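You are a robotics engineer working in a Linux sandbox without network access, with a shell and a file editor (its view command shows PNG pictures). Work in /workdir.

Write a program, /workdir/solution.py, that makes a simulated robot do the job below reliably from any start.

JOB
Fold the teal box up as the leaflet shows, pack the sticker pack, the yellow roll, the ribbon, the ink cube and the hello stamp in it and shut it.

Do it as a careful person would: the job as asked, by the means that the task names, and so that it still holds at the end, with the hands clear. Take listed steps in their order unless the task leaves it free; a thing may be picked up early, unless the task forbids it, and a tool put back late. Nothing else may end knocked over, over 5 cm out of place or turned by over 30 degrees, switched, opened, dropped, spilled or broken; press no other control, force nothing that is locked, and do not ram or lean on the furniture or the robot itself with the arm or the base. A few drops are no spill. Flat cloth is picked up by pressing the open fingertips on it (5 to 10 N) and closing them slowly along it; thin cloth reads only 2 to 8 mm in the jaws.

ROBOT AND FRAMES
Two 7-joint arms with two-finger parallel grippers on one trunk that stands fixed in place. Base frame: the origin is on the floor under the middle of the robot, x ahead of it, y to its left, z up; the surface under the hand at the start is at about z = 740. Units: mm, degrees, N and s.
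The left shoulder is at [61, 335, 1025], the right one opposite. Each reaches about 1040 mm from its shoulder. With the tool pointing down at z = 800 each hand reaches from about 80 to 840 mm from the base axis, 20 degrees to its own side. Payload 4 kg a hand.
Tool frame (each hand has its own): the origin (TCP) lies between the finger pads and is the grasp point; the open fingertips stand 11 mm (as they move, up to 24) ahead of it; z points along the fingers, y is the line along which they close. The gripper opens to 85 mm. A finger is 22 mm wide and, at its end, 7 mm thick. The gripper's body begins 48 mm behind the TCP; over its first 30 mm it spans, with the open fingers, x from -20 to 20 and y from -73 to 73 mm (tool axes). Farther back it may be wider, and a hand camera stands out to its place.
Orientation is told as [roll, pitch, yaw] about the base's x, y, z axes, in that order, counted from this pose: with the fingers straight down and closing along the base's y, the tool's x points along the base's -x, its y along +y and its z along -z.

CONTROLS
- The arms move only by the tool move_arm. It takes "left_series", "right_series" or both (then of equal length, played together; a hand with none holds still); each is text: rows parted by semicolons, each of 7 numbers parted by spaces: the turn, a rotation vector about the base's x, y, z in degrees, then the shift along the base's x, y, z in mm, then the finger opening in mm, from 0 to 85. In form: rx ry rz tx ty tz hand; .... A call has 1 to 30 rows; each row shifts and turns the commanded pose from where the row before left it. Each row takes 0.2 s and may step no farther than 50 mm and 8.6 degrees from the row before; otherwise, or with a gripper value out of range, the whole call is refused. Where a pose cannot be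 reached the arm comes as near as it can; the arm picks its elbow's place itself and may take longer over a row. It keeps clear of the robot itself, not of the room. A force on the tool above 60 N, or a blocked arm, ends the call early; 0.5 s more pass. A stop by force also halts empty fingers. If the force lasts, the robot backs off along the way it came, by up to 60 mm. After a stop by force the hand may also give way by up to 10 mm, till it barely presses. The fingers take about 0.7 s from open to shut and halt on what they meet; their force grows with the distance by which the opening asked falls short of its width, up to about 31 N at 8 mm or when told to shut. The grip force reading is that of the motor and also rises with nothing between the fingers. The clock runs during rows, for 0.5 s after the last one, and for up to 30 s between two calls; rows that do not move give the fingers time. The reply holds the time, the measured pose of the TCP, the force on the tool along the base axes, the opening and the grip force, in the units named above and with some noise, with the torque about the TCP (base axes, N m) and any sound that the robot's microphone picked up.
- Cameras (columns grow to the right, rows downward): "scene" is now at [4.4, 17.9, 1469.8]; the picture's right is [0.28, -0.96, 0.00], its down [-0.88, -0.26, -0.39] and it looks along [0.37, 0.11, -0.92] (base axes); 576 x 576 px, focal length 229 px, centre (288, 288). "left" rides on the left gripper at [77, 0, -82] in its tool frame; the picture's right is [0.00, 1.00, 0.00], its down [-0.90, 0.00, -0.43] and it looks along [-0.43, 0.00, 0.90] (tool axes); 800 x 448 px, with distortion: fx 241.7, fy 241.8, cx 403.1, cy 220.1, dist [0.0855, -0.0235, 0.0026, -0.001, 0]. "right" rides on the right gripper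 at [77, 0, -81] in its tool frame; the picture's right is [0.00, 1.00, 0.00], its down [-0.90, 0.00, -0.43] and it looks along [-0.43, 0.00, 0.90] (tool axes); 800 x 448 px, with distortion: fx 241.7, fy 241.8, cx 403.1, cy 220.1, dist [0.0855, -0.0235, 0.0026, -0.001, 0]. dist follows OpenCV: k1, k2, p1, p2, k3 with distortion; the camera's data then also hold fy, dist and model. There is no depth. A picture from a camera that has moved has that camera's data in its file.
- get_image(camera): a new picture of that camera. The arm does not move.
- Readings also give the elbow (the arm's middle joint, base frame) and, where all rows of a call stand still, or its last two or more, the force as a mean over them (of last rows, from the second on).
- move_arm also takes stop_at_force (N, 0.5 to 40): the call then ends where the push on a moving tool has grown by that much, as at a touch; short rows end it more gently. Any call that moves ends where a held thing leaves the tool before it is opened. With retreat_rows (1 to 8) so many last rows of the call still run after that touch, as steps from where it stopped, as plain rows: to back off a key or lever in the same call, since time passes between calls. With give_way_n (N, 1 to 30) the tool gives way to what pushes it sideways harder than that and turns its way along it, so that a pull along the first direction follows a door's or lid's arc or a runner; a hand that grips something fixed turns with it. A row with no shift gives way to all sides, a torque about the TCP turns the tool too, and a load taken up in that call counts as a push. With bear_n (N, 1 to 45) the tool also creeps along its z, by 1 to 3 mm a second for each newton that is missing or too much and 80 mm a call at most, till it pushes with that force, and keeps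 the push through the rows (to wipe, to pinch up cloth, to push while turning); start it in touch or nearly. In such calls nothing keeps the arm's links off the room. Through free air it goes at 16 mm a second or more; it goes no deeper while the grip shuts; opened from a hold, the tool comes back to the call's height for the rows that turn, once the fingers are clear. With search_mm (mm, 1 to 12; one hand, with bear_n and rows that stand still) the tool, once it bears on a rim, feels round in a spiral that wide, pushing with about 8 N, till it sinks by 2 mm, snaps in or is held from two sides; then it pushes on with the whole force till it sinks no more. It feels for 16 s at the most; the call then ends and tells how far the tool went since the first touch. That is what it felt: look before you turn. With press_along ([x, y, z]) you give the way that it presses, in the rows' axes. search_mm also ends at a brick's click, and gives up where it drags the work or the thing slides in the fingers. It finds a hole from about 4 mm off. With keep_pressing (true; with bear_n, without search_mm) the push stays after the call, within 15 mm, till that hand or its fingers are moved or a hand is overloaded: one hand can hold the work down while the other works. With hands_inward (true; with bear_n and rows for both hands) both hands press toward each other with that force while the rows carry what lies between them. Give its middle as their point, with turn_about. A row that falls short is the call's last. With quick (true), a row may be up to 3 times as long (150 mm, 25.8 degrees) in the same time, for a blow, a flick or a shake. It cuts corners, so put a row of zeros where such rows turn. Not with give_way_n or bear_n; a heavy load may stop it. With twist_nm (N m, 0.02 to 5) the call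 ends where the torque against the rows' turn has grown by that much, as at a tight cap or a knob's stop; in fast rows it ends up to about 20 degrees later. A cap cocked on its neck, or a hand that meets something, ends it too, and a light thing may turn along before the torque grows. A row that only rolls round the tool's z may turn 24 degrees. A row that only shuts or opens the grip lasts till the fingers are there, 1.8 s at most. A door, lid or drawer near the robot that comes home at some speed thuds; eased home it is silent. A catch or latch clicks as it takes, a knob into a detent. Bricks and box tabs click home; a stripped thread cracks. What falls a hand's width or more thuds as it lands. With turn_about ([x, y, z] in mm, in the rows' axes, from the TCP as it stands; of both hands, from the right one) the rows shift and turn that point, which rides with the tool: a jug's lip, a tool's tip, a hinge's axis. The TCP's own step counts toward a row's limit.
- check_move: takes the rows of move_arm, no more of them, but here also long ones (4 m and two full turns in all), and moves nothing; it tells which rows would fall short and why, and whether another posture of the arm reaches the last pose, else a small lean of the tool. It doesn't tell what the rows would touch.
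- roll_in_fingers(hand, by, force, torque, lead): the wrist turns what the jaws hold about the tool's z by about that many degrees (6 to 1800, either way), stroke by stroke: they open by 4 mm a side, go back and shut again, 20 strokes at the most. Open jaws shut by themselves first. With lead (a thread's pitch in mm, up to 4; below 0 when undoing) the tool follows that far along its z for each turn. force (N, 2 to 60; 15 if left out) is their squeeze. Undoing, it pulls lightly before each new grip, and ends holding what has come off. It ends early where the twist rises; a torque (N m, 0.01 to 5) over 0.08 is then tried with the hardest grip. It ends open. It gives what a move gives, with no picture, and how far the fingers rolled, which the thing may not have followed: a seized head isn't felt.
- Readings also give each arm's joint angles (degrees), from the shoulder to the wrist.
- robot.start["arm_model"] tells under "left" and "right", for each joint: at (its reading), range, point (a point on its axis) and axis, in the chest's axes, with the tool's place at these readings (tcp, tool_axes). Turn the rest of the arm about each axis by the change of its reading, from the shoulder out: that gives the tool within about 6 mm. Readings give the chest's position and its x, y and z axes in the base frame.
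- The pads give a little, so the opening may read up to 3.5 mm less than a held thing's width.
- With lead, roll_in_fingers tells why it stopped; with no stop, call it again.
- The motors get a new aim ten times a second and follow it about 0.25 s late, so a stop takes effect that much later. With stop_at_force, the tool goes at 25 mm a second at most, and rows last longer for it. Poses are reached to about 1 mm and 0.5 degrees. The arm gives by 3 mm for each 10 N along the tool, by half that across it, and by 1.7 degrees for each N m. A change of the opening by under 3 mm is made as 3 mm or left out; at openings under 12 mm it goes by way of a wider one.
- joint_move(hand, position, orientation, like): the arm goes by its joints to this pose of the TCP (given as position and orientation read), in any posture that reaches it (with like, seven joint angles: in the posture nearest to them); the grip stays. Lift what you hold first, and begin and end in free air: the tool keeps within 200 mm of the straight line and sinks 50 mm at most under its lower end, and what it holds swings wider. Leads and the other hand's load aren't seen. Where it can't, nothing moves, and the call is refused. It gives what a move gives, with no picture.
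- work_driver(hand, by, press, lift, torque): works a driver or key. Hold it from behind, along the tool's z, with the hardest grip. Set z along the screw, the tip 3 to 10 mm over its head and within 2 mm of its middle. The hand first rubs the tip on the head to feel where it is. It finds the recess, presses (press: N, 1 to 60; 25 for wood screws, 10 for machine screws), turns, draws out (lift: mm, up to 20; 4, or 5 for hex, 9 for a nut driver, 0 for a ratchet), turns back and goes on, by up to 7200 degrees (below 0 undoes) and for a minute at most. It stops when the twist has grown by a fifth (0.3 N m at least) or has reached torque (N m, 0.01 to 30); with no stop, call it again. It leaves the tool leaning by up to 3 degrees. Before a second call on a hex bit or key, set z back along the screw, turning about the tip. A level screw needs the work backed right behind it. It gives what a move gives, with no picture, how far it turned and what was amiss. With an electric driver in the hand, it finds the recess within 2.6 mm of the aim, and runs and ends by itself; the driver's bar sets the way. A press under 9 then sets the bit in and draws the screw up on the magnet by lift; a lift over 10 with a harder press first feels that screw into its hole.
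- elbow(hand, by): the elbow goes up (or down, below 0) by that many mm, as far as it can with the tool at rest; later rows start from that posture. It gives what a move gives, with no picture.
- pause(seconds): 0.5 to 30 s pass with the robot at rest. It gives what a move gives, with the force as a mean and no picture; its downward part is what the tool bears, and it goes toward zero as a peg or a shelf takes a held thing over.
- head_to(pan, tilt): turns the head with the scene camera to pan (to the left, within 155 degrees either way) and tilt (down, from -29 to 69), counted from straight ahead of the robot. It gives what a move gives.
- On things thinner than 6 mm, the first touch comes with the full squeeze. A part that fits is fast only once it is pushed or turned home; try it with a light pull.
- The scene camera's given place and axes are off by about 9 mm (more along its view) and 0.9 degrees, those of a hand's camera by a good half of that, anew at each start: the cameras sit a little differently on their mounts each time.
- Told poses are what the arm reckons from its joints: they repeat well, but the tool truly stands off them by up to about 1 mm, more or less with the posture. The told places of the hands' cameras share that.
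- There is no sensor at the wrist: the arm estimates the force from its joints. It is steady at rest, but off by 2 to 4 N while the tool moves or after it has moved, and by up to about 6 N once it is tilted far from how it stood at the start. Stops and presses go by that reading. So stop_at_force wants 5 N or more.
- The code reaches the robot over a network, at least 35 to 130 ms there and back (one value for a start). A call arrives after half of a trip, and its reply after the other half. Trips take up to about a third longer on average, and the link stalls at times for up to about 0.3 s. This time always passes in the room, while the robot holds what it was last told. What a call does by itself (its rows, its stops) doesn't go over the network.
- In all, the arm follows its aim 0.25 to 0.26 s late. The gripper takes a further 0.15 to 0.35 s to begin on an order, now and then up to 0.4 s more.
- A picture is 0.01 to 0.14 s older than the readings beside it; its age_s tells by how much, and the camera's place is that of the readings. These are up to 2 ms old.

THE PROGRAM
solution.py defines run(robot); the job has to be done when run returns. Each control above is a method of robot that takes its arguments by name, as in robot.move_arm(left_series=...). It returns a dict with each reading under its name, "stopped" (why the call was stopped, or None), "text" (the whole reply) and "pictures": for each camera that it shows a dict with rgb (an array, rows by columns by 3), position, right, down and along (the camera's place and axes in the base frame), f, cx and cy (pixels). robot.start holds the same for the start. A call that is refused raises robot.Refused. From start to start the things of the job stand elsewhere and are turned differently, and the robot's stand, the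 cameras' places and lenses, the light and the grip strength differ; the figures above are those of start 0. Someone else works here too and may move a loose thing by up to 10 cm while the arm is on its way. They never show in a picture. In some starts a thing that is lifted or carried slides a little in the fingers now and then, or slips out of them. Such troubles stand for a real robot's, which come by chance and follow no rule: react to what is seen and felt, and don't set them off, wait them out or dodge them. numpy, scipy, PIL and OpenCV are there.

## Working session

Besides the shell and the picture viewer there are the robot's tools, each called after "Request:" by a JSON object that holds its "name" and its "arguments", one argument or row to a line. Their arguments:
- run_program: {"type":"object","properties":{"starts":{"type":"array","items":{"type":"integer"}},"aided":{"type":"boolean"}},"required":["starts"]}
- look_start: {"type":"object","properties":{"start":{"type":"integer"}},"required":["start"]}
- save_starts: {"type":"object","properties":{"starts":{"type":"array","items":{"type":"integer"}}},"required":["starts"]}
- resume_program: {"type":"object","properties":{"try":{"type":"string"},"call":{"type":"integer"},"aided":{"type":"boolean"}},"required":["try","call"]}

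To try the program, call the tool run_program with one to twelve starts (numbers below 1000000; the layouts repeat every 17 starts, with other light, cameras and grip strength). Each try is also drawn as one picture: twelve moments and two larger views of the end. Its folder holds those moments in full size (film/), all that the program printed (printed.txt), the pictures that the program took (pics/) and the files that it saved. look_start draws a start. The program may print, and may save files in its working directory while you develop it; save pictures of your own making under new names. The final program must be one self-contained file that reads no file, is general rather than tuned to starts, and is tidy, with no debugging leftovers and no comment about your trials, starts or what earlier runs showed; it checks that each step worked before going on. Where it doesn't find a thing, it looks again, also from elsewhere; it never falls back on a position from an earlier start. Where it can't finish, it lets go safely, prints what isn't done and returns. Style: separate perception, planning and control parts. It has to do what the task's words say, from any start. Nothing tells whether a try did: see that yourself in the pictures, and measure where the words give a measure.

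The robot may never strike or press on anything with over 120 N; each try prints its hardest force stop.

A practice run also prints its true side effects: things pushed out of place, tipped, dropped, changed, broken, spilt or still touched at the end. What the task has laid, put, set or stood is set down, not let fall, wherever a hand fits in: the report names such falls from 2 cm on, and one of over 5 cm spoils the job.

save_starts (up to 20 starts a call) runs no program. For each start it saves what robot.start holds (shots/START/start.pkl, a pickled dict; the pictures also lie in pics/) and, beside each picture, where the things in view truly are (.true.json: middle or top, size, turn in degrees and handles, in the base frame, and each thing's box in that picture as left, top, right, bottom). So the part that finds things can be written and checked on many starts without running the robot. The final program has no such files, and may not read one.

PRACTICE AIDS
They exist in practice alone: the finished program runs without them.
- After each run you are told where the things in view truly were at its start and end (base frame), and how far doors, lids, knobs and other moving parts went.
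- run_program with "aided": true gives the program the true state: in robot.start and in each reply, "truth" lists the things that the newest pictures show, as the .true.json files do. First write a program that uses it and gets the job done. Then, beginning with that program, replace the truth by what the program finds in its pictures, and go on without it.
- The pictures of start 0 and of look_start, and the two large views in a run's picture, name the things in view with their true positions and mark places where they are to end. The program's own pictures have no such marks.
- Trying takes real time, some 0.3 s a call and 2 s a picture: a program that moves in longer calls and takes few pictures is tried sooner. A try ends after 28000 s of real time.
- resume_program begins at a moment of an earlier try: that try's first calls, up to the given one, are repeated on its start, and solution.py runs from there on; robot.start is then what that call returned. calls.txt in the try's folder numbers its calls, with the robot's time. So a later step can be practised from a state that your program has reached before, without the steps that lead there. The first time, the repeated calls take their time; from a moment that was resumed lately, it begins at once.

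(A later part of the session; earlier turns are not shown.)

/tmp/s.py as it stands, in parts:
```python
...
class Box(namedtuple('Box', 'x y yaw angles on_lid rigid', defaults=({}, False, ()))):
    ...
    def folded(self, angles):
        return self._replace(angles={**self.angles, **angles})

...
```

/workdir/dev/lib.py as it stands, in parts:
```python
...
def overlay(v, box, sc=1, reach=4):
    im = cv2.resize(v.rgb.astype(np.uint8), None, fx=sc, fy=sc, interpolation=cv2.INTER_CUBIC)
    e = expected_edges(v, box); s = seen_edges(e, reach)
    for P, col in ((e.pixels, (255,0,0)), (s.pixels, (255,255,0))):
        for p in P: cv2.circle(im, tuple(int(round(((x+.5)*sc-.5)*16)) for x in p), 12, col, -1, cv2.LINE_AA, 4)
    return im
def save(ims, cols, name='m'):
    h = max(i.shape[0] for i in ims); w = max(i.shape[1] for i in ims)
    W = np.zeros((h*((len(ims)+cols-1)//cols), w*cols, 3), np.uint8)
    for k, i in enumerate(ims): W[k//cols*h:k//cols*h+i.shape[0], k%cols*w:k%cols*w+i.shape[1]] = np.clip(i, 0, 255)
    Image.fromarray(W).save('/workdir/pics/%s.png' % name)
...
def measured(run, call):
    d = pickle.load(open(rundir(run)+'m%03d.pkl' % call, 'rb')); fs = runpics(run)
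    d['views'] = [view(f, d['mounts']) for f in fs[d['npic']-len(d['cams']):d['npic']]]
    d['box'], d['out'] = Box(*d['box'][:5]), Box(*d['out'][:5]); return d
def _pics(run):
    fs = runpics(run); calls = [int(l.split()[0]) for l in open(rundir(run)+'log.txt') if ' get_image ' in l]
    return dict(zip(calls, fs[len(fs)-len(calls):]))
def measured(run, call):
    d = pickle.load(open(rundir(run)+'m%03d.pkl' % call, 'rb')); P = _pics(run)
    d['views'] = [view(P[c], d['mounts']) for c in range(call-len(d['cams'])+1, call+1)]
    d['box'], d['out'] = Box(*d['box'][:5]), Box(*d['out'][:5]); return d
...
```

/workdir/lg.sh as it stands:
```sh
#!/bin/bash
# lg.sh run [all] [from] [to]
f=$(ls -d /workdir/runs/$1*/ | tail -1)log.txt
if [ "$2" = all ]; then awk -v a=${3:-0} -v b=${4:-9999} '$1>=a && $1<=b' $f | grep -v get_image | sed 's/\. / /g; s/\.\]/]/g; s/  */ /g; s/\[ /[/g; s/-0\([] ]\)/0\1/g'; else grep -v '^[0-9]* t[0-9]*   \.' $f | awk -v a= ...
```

```bash
cd /workdir; cat dev/lib.py; W=170 ./lg.sh 084_start77 all 66 76; grep -h "nbe" runs/080_start6[02]/log.txt | grep " M " | grep -E "nbe (8|9|7)" | head -0; for s in 60 62; do W=200 ./lg.sh 080_start$s "" 60 80; done
```

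```text
import json, glob, os, sys, time, pickle
from PIL import Image
for _f in sorted(glob.glob('/workdir/src/p*.py')):
    exec(compile(open(_f).read(), _f, 'exec'))
np.set_printoptions(suppress=True, precision=2, linewidth=200)
def pic(path):
    d = json.load(open(path.replace('.png', '.json'))); d['rgb'] = np.array(Image.open(path).convert('RGB')); return d
def view(path, mounts={}):
    cam = path[:-4].split('_')[-1]
    return View(cam, pic(path), mounts.get(cam))
def truth(n):
    out = {}
    for cam in ('left', 'right', 'scene'):
        for t in json.load(open('/workdir/shots/%d/pics/000_%s.true.json' % (n, cam)))['things']: out[t['name']] = t
    return out
def true_box(n):
    t = truth(n % 17)['teal box']; return Box(t['centre'][0], t['centre'][1], t['yaw'] % 360-180)
def overlay(v, box, sc=1, reach=4):
    im = cv2.resize(v.rgb.astype(np.uint8), None, fx=sc, fy=sc, interpolation=cv2.INTER_CUBIC)
    e = expected_edges(v, box); s = seen_edges(e, reach)
    for P, col in ((e.pixels, (255,0,0)), (s.pixels, (255,255,0))):
        for p in P: cv2.circle(im, tuple(int(round(((x+.5)*sc-.5)*16)) for x in p), 12, col, -1, cv2.LINE_AA, 4)
    return im
def save(ims, cols, name='m'):
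    h = max(i.shape[0] for i in ims); w = max(i.shape[1] for i in ims)
    W = np.zeros((h*((len(ims)+cols-1)//cols), w*cols, 3), np.uint8)
    for k, i in enumerate(ims): W[k//cols*h:k//cols*h+i.shape[0], k%cols*w:k%cols*w+i.shape[1]] = np.clip(i, 0, 255)
    Image.fromarray(W).save('/workdir/pics/%s.png' % name)
def rundir(run): return sorted(glob.glob('/workdir/runs/%s*/' % run))[-1]
def runpics(run): return sorted(f for f in glob.glob(rundir(run)+'pics/*.png') if not f.split('/')[-1].startswith('000'))
def measured(run, call):
    d = pickle.load(open(rundir(run)+'m%03d.pkl' % call, 'rb')); fs = runpics(run)
    d['views'] = [view(f, d['mounts']) for f in fs[d['npic']-len(d['cams']):d['npic']]]
    d['box'], d['out'] = Box(*d['box'][:5]), Box(*d['out'][:5]); return d
def _pics(run):
    fs = runpics(run); calls = [int(l.split()[0]) for l in open(rundir(run)+'log.txt') if ' get_image ' in l]
    return dict(zip(calls, fs[len(fs)-len(calls):]))
def measured(run, call):
    d = pickle.load(open(rundir(run)+'m%03d.pkl' % call, 'rb')); P = _pics(run)
    d['views'] = [view(P[c], d['mounts']) for c in range(call-len(d['cams'])+1, call+1)]
    d['box'], d['out'] = Box(*d['box'][:5]), Box(*d['out'][:5]); return d
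def seen(run, call):
    s = pickle.load(open(rundir(run)+'states.pkl', 'rb'))[call][2]
    return view(_pics(run)[call], s['mounts']), Table(*s['table']), Box(*s['box'][:5])
66 t152 act 1687 l [4 56 24] F[-3 1 33] w0.0 r [61 -112 100] F[0 -1 -1] w0.0 j8,46 near side=85.9 near front ear=-31.6 front=0.1 rim=-0.0 inner=-0.0 
68 t152 M 0.65 0.88 all 0.81 [378.6 -257 -1.2] err [-1.4 0 -0.2] fs 80/81 ns 86/86 ffe -25/-31 fbe 92/91 nfe -33/-32 nbe -33/-32
69 t164 travel 1567 l [4 56 24] F[-3 1 33] w0.0 r [62 -113 106] F[0 -1 -1] w0.0 j8,47 near side=85.8 near front ear=-31.5 front=0.1 rim=-0.0 inner=-0.0 
70 t167 fly 1428 l [4 56 24] F[-3 0 33] w0.0 r [-127 -96 105] F[1 -1 1] w0.0 j8,47 near side=85.8 near front ear=-31.5 front=0.1 rim=-0.0 inner=-0.0 
71 t168 act 1685 l [4 56 24] F[-3 1 33] w0.0 r [-127 -96 50] F[1 0 0] w0.0 j8,36 near side=85.8 near front ear=-31.5 front=0.1 rim=-0.0 inner=-0.0 
72 t175 act 1686 l [4 56 24] F[-3 1 33] w0.0 r [-61 -54 49] F[2 -1 0] w0.0 j8,41 near side=81.0 near front ear=-31.5 front=0.1 rim=-0.0 inner=-0.0 
73 t177 act 1687 l [4 56 24] F[-3 0 33] w0.0 r [-54 -113 99] F[0 -2 -1] w0.0 j8,53 near side=81.0 near front ear=-31.5 front=0.1 rim=-0.0 inner=-0.0 
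75 t177 M 0.63 0.70 all 0.70 [378.1 -257.2 -1.2] err [-1.9 -0.2 -0.2] fs 81/81 ns 85/81 ffe -25/-31 fbe 92/91 nfe -33/-32 nbe 80/90
76 t188 travel 1567 l [4 56 24] F[-3 1 33] w0.0 r [-53 -113 105] F[1 -1 -2] w0.0 j8,54 near side=81.0 near front ear=-31.5 front=0.1 rim=-0.0 inner=-0.0 
63 t130 M 0.88 0.68 all 0.81 [379.5 -258.7 -1.1] err [-0.5 0.3 -0.1] fs 86/85 ns 86/86 ffe -25/-27 fbe -26/-27 nfe -33/-32 nbe -32/-32
63 t130 ===== 2 the ears
69 t154 M 0.80 0.88 all 0.87 [379.2 -258.2 -1.4] err [-0.8 0.8 -0.4] fs 80/80 ns 86/86 ffe -25/-27 fbe 91/90 nfe -34/-32 nbe -31/-32
76 t178 M 0.66 0.86 all 0.79 [379. -258.9 -1.5] err [-1. 0.1 -0.5] fs 80/80 ns 82/81 ffe -25/-27 fbe 92/90 nfe -34/-32 nbe 90/89
62 t127 M 0.76 0.85 all 0.83 [404.2 -250.8 -0.6] err [0.2 -0.8 0.4] fs 84/83 ns 84/84 ffe -14/-17 fbe -17/-17 nfe -22/-21 nbe -23/-21
62 t127 ===== 2 the ears
68 t150 M 0.78 0.88 all 0.86 [404.2 -251.2 -0.8] err [0.2 -1.2 0.2] fs 75/75 ns 84/84 ffe -14/-17 fbe 94/88 nfe -23/-21 nbe -21/-21
75 t175 M 0.60 0.84 all 0.74 [404.1 -250.8 -0.9] err [0.1 -0.8 0.1] fs 76/75 ns 78/77 ffe -16/-17 fbe 92/88 nfe -23/-20 nbe 91/87
80 t192 M 0.57 0.81 all 0.73 [404.2 -244.8 -0.4] err [0.2 -1.8 0.6] fs 76/75 ns 77/77 ffe -19/-17 fbe 90/88 nfe -21/-20 nbe 89/87
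```

```bash
cd /workdir; cat > /tmp/v.py <<'EOF'
exec(open('/workdir/dev/lib.py').read())
ims=[]
for run, call in (('084_start77',75),('084_start79',74),('080_start60',76)):
    d=measured(run,call)
    t=d['out'].folded({k:v for k,v in d['truth'].items() if v is not None and k in ('near back ear','near side')})
    ims += [overlay(v,t,1,2) for v in d['views']]
    print(d['views'][1].told_position, d['views'][1].told_axes.round(2).tolist())
save(ims,2)
EOF
OMP_NUM_THREADS=1 python3 /tmp/v.py
```

```text
[ 337.4 -464.4  896.4] [[-0.97, 0.16, -0.2], [-0.01, 0.76, 0.65], [0.25, 0.63, -0.73]]
[ 361.2 -455.6  896.9] [[-0.97, 0.16, -0.2], [-0.01, 0.76, 0.65], [0.25, 0.63, -0.73]]
[ 337.9 -466.8  897.5] [[-0.97, 0.16, -0.2], [-0.01, 0.76, 0.65], [0.25, 0.63, -0.73]]
```

View /workdir/pics/m.png

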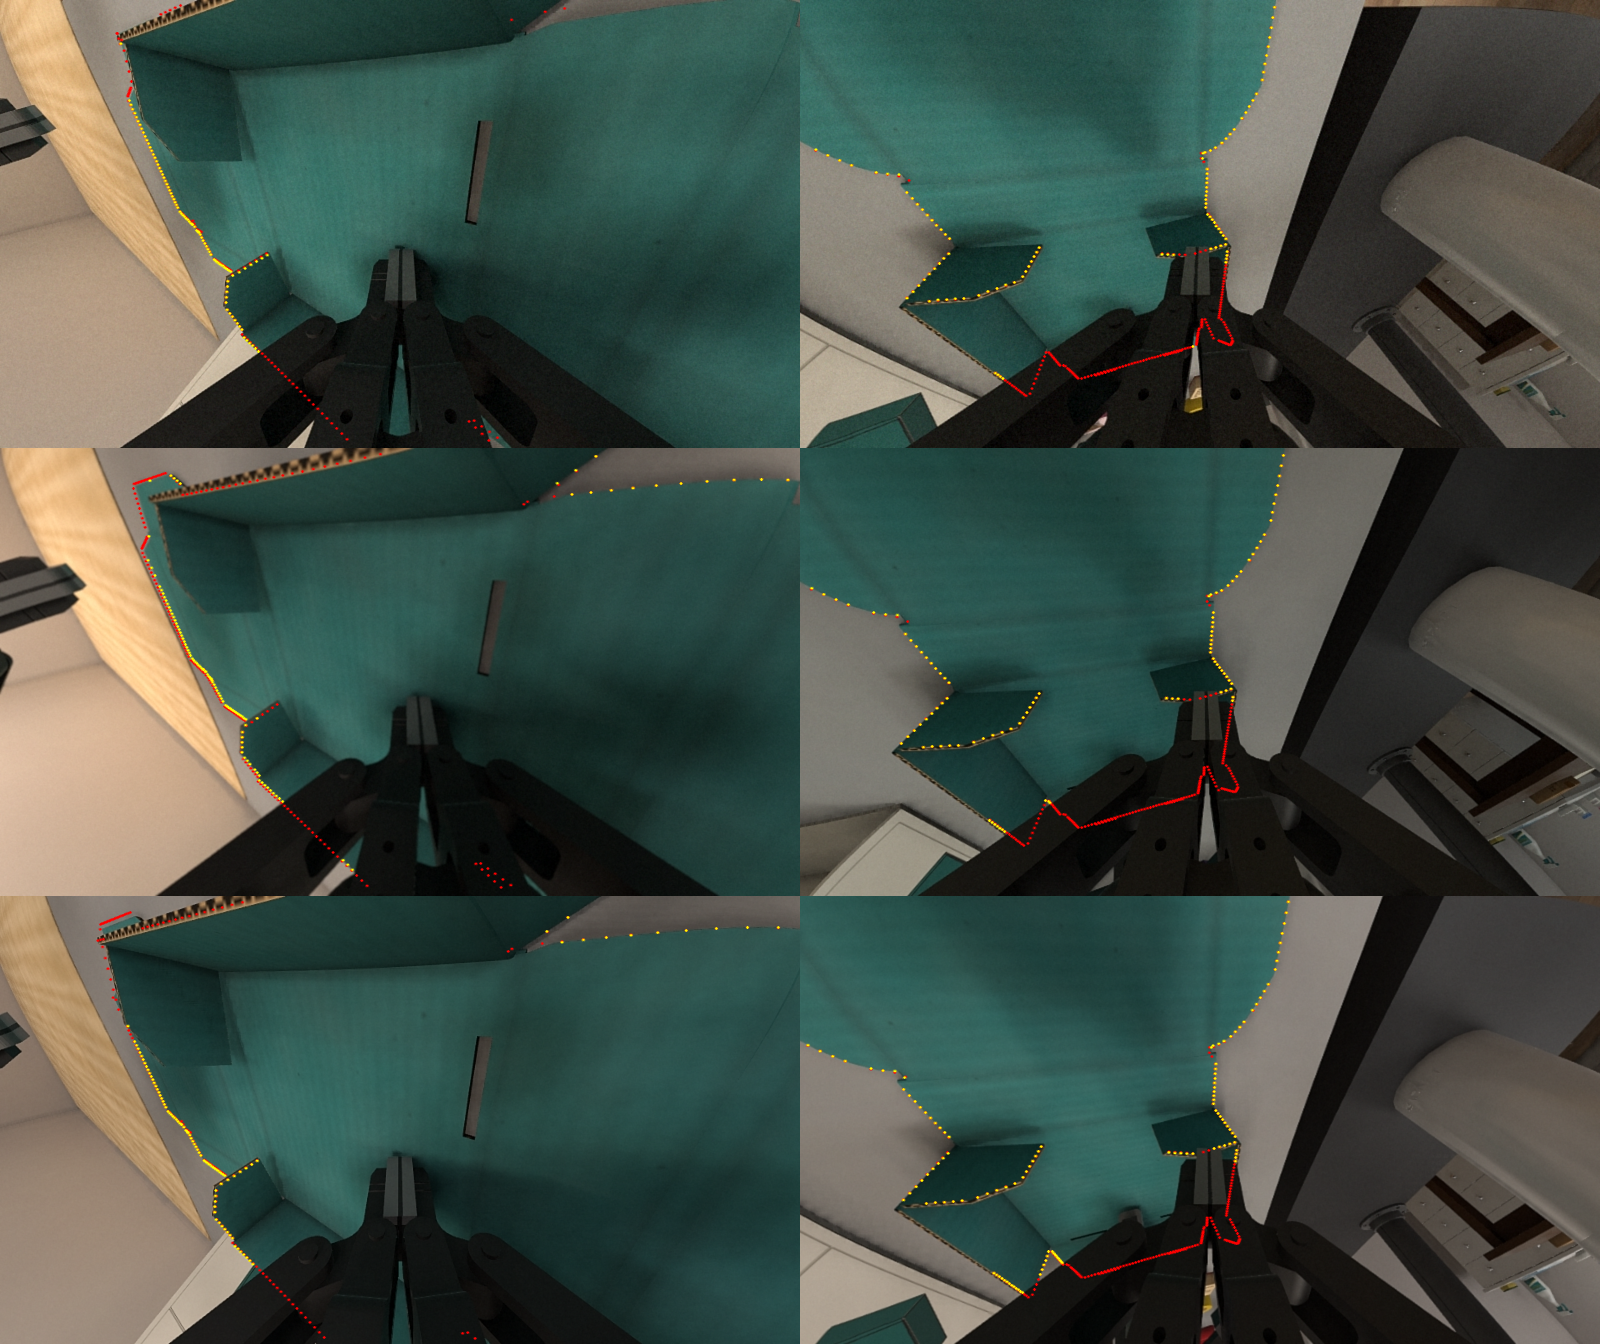

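```bash
cd /workdir; cat > dev/errs.py <<'EOF'
import re, glob, sys, collections, numpy as np
E = collections.defaultdict(list)
for d in sorted(sum([glob.glob('/workdir/runs/%s_*/' % r) for r in sys.argv[1:]], [])):
    step = 0; first = {}
    for l in open(d+'log.txt'):
        if '=====' in l: step = int(l.split('=====')[1].split()[0])
        if ' M ' not in l: continue
        for n, m, t in re.findall(r'(\w+) (-?\d+)/(-?\d+)', l):
            lim = {'fs': 60, 'ns': 60, 'fbe': 60, 'nbe': 60, 'ffe': 60, 'nfe': 60, 'fw': 60, 'nw': 60, 'flap': 30, 'back': 20, 'lid': 60}.get(n)
            if lim and int(m) > lim and n not in first:
                first[n] = 1; E[n].append((int(m), int(t), d[-9:-1]))
for n, v in E.items():
    e = np.array([a-b for a, b, _ in v]); t = np.array([b for a, b, _ in v]); m = np.array([a for a, b, _ in v])
    print(n, len(v), 'truth', t.min(), t.max(), 'meas', np.sort(m)[:5], m.max(), 'err', np.sort(e)[:4], np.sort(e)[-4:])
EOF
python3 dev/errs.py 068 076 080 084
```

```text
ns 37 truth 83 88 meas [82 83 83 83 83] 89 err [-2 -1 -1 -1] [2 2 2 2]
fs 37 truth 82 88 meas [81 81 82 82 82] 89 err [-2 -2 -2 -1] [2 3 3 5]
fbe 37 truth 86 91 meas [85 86 87 87 87] 94 err [-2 -1 -1 -1] [3 4 6 6]
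nbe 37 truth 86 90 meas [68 76 76 80 80] 96 err [-19 -14 -12 -10] [ 4  4  7 10]
ffe 35 truth 84 90 meas [82 82 82 82 82] 90 err [-3 -3 -2 -2] [-1  0  0  0]
nfe 35 truth 84 90 meas [81 81 82 82 82] 92 err [-3 -3 -3 -3] [1 2 2 3]
back 35 truth 39 40 meas [39 39 39 39 39] 40 err [-1 -1 -1 -1] [0 0 1 1]
nw 34 truth 90 95 meas [90 90 90 91 91] 94 err [-1 -1 -1 -1] [1 2 2 2]
fw 34 truth 90 95 meas [90 90 90 90 91] 99 err [-2 -1 -1 -1] [3 4 7 7]
flap 34 truth 45 50 meas [41 42 42 42 42] 47 err [-7 -6 -5 -4] [-1 -1 -1  1]
lid 31 truth 92 93 meas [88 89 89 90 91] 97 err [-4 -4 -3 -2] [2 2 2 5]
```

```bash
cd /workdir; for d in runs/0[5-8]*/; do grep -q "slipped out" $d/log.txt || continue; for n in $(grep "slipped out" $d/log.txt | awk '{print $1}'); do echo "## $(basename $d) $(grep "^$n .*slipped" $d/log.txt | cut -d' ' -f4-7)"; awk -v n=$n '$1>=n-3 && $1<=n && / \. (pick|place|fly)/' $d/log.txt | sed 's/  */ /g; s/ r \[[^]]*\] F\[[^]]*\] w[0-9.]*//; s/F\[[^]]*\]//; s/near side.*inner=[0-9.]*//; s/front=.*inner=[0-9.]*//; s/(left hand).*//' | tail -3; done; done 2>/dev/null | cut -c1-90
```

```text
## 055_start54 packing the hello stamp:
318 t690 . pick 1692 l [172. 346. 33.]  w30.4  
319 t692 . place 1700 l [172. 345. 69.]  w30.4  
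320 t693 . place 1701 l [124. 324. 69.]  w19.3  stopped in row 3 
## 057_start17 packing the hello stamp:
339 t774 . pick 1741 l [-65. 576. 31.]  w30.1  
340 t776 . place 1749 l [-66. 575. 68.]  w30.1  
341 t779 . fly 1276 l [-38. 278. 68.]  w19.2  stopped in row 14 
## 057_start23 packing the ink cube:
353 t799 . fly 1276 l [-51. -38. 86.]  w33.2  
355 t801 . place 1755 l [-51. -38. 86.]  w33.2  
356 t802 . place 1756 l [-51. -38. 60.]  w24.0  stopped in row 3 
## 065_start34 packing the yellow roll:
291 t681 . pick 1839 l [ 89. 478. 32.]  w46.9  
292 t682 . place 1848 l [ 88. 478. 68.]  w46.9  
293 t685 . fly 1357 l [ 30. 189. 68.]  w35.7  stopped in row 10 
## 068_start57 packing the ribbon: it
329 t730 . pick 1876 l [ 72. 147. 30.]  w64.4  
330 t732 . pick 1878 l [ 72. 147. 30.]  w41.6  
331 t733 . place 1888 l [ 72. 148. 86.]  w30.4  stopped in row 4 
## 080_start70 packing the sticker pack:
241 t601 . pick 1931 l [194. 332. 29.]  w49.1 j58,69  
242 t602 . place 1941 l [194. 332. 65.]  w49.1 j62,69  
243 t604 . fly 1418 l [ 70. 311. 65.]  w41.3 j50,69  stopped in row 5 
## 084_start74 packing the sticker pack:
269 t662 . pick 1950 l [155. 211. 30.]  w49.2 j63,67  
270 t663 . place 1961 l [154. 212. 65.]  w49.2 j67,67  
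271 t664 . fly 1428 l [104. 163. 98.]  w40.9 j68,67  stopped in row 5 
## 084_start75 packing the ink cube:
284 t700 . pick 1950 l [122. 224. 31.]  w32.8 j59,66  
285 t701 . place 1961 l [121. 224. 67.]  w32.8 j63,66  
286 t702 . fly 1428 l [ 57. 175. 77.]  w24.0 j61,66  stopped in row 4 
## 084_start82 packing the yellow roll:
278 t716 . pick 1950 l [123. 332. 31.]  w46.4 j49,67  
279 t718 . place 1961 l [123. 331. 67.]  w46.4 j54,67  
280 t720 . fly 1428 l [ 62. 169. 100.]  w38.4 j58,67  stopped in row 8 
## 084_start83 packing the ink cube:
282 t675 . pick 1950 l [-85. 307. 31.]  w33.1 j34,66  
283 t676 . place 1961 l [-84. 308. 68.]  w33.1 j39,66  
284 t678 . fly 1428 l [-61. 154. 100.]  w23.9 j56,66  stopped in row 7 
## 084_start90 packing the sticker pack:
291 t771 . pick 1950 l [-14. 323. 29.]  w49.2 j28,67  
292 t772 . place 1961 l [-15. 323. 66.]  w49.2 j34,67  
293 t775 . fly 1428 l [32. 23. 97.]  w38.9 j76,67  stopped in row 14 
```

```bash
cd /workdir; W=260 ./lg.sh 084_start74 all 262 290 | sed 's/near side.*inner=[0-9.]*//; s/ r \[[^]]*\] F\[[^]]*\] w[0-9.]*//' | grep -v ' M ' | cut -c1-230; cat > /tmp/v.py <<'EOF'
exec(open('/workdir/dev/lib.py').read())
P=_pics('084_start74'); print(sorted(P)[-50:])
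cs=[c for c in sorted(P) if 264<=c<=284]
ims=[np.array(Image.open(P[c]).convert('RGB')) for c in cs if 'right' not in P[c]]
save(ims[:6],2)
EOF
OMP_NUM_THREADS=1 python3 /tmp/v.py
```

```text
262 t641 ===== 7 packing the sticker pack
263 t646 fly 1428 l [-1 84 130] F[1 -3 -1] w0.0 j39,67  
264 t651 fly 1428 l [156 212 106] F[1 0 2] w72.9 j72,67  
265 t651 T left ribbon [53.4 159.7 -1.8] e[-0.3 -0.2 0 ] cube [254.2 277.5 -76.8] e[-1.3 -0.2 0 ] pack [155.2 211.1 -64.8] e[-0.2 -0.7 0 ] stamp [74.1 354.6 -18.3] e[-0.8 1.3 0.5]
266 t655 fly 1428 l [154 211 106] F[1 0 1] w72.9 j72,67  
267 t656 pick 1947 l [155 211 58] F[4 -2 -1] w72.9 j66,67  
268 t659 pick 1948 l [154 212 29] F[0 -2 -2] w72.9 j63,67  
269 t662 pick 1950 l [155 211 30] F[-1 -2 1] w49.2 j63,67  
270 t663 place 1961 l [154 212 65] F[1 1 -2] w49.2 j67,67  
271 t664 fly 1428 l [104 163 98] F[1 -1 -1] w40.9 j68,67  stopped in row 5 (left hand): the held thing left the tool; the commanded pose is now the measured one 
271 t664 !! packing the sticker pack: it slipped out of the fingers
272 t666 release 1621 l [104 163 212] F[1 -1 -3] w40.9 j84,67  
273 t669 fly 1428 l [0 150 212] F[1 -1 -1] w0.0 j73,59  
276 t672 fly 1428 l [1 150 212] F[1 -1 -1] w0.0 j73,67  
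277 t675 fly 1428 l [-45 1 151] F[2 -2 1] w84.8 j80,67  
278 t675 T left ribbon [54.6 158.9 -1.9] e[0.5 0.1 0 ]
279 t678 fly 1428 l [-45 0 150] F[2 -3 -1] w84.8 j80,67  
280 t678 T left ribbon [54.6 158.9 -1.9] e[0.6 0.1 0 ]
281 t684 fly 1428 l [-39 800 260] F[2 -2 -1] w84.8 j67,67  
282 t684 T scene ribbon [42.7 160.2 -1.9] e[-11.3 1 0 ] cube [256.9 276 -69.4] e[0.9 -0.1 7.5] roll [0.5 260.2 -1.9] e[-0.9 0.5 0 ] stamp [77 352.6 -24.4] e[1.5 0.4 -5.5]
283 t686 head_to {'pan': 0, 'tilt': 62} pic 71
284 t686 T scene ribbon [159.3 553.5 -1.9] e[91.9 398 0 ] cube [257.6 276.7 -76.9] e[1.5 0.6 0 ] roll [1 260.4 -1.9] e[-0.4 0.8 0 ] stamp [77.9 353.6 -27.4] e[2.3 1.5 -8.5]
285 t689 head_to {'pan': -25, 'tilt': 60} pic 72
286 t689 T scene ribbon [43.6 159.3 -1.9] e[-10.5 0.2 0 ] cube [256.6 276 19.1] e[0.6 -0.1 6 ] roll [0.4 260.2 -1.9] e[-1 0.5 0 ] pack [111.7 174.2 -51.4] e[1.1 -0.7 -0.5] stamp [76.6 353 -22.9] e[1 0.8 -4 ]
287 t696 fly 1428 l [112 174 106] F[1 -1 0] w60.1 j67,67  
288 t696 T left ribbon [53.8 158.6 -1.9] e[-0.3 -0.3 0 ] cube [254.3 275.1 -76.9] e[-1.8 -1 0 ] roll [0.1 260.6 -1.9] e[-1.3 0.9 0 ] pack [111.4 174.2 -51.4] e[0.8 -0.7 -0.5]
288 t696 !! packing the sticker pack: there is no room to take it
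289 t728 release 1621 l [112 175 214] F[2 -1 0] w60.1 j83,67  
290 t730 fly 1428 l [0 150 213] F[2 -1 1] w0.0 j73,59  
[299, 301, 302, 305, 307, 309, 311, 314, 315, 318, 320, 322, 324, 325, 328, 330, 332, 334, 335, 338, 340, 342, 344, 345, 348, 350, 352, 354, 355, 358, 360, 362, 364, 365, 368, 370, 372, 375, 378, 379, 382, 384, 386, 388, 389, 392, 394, 396, 398, 399]
```

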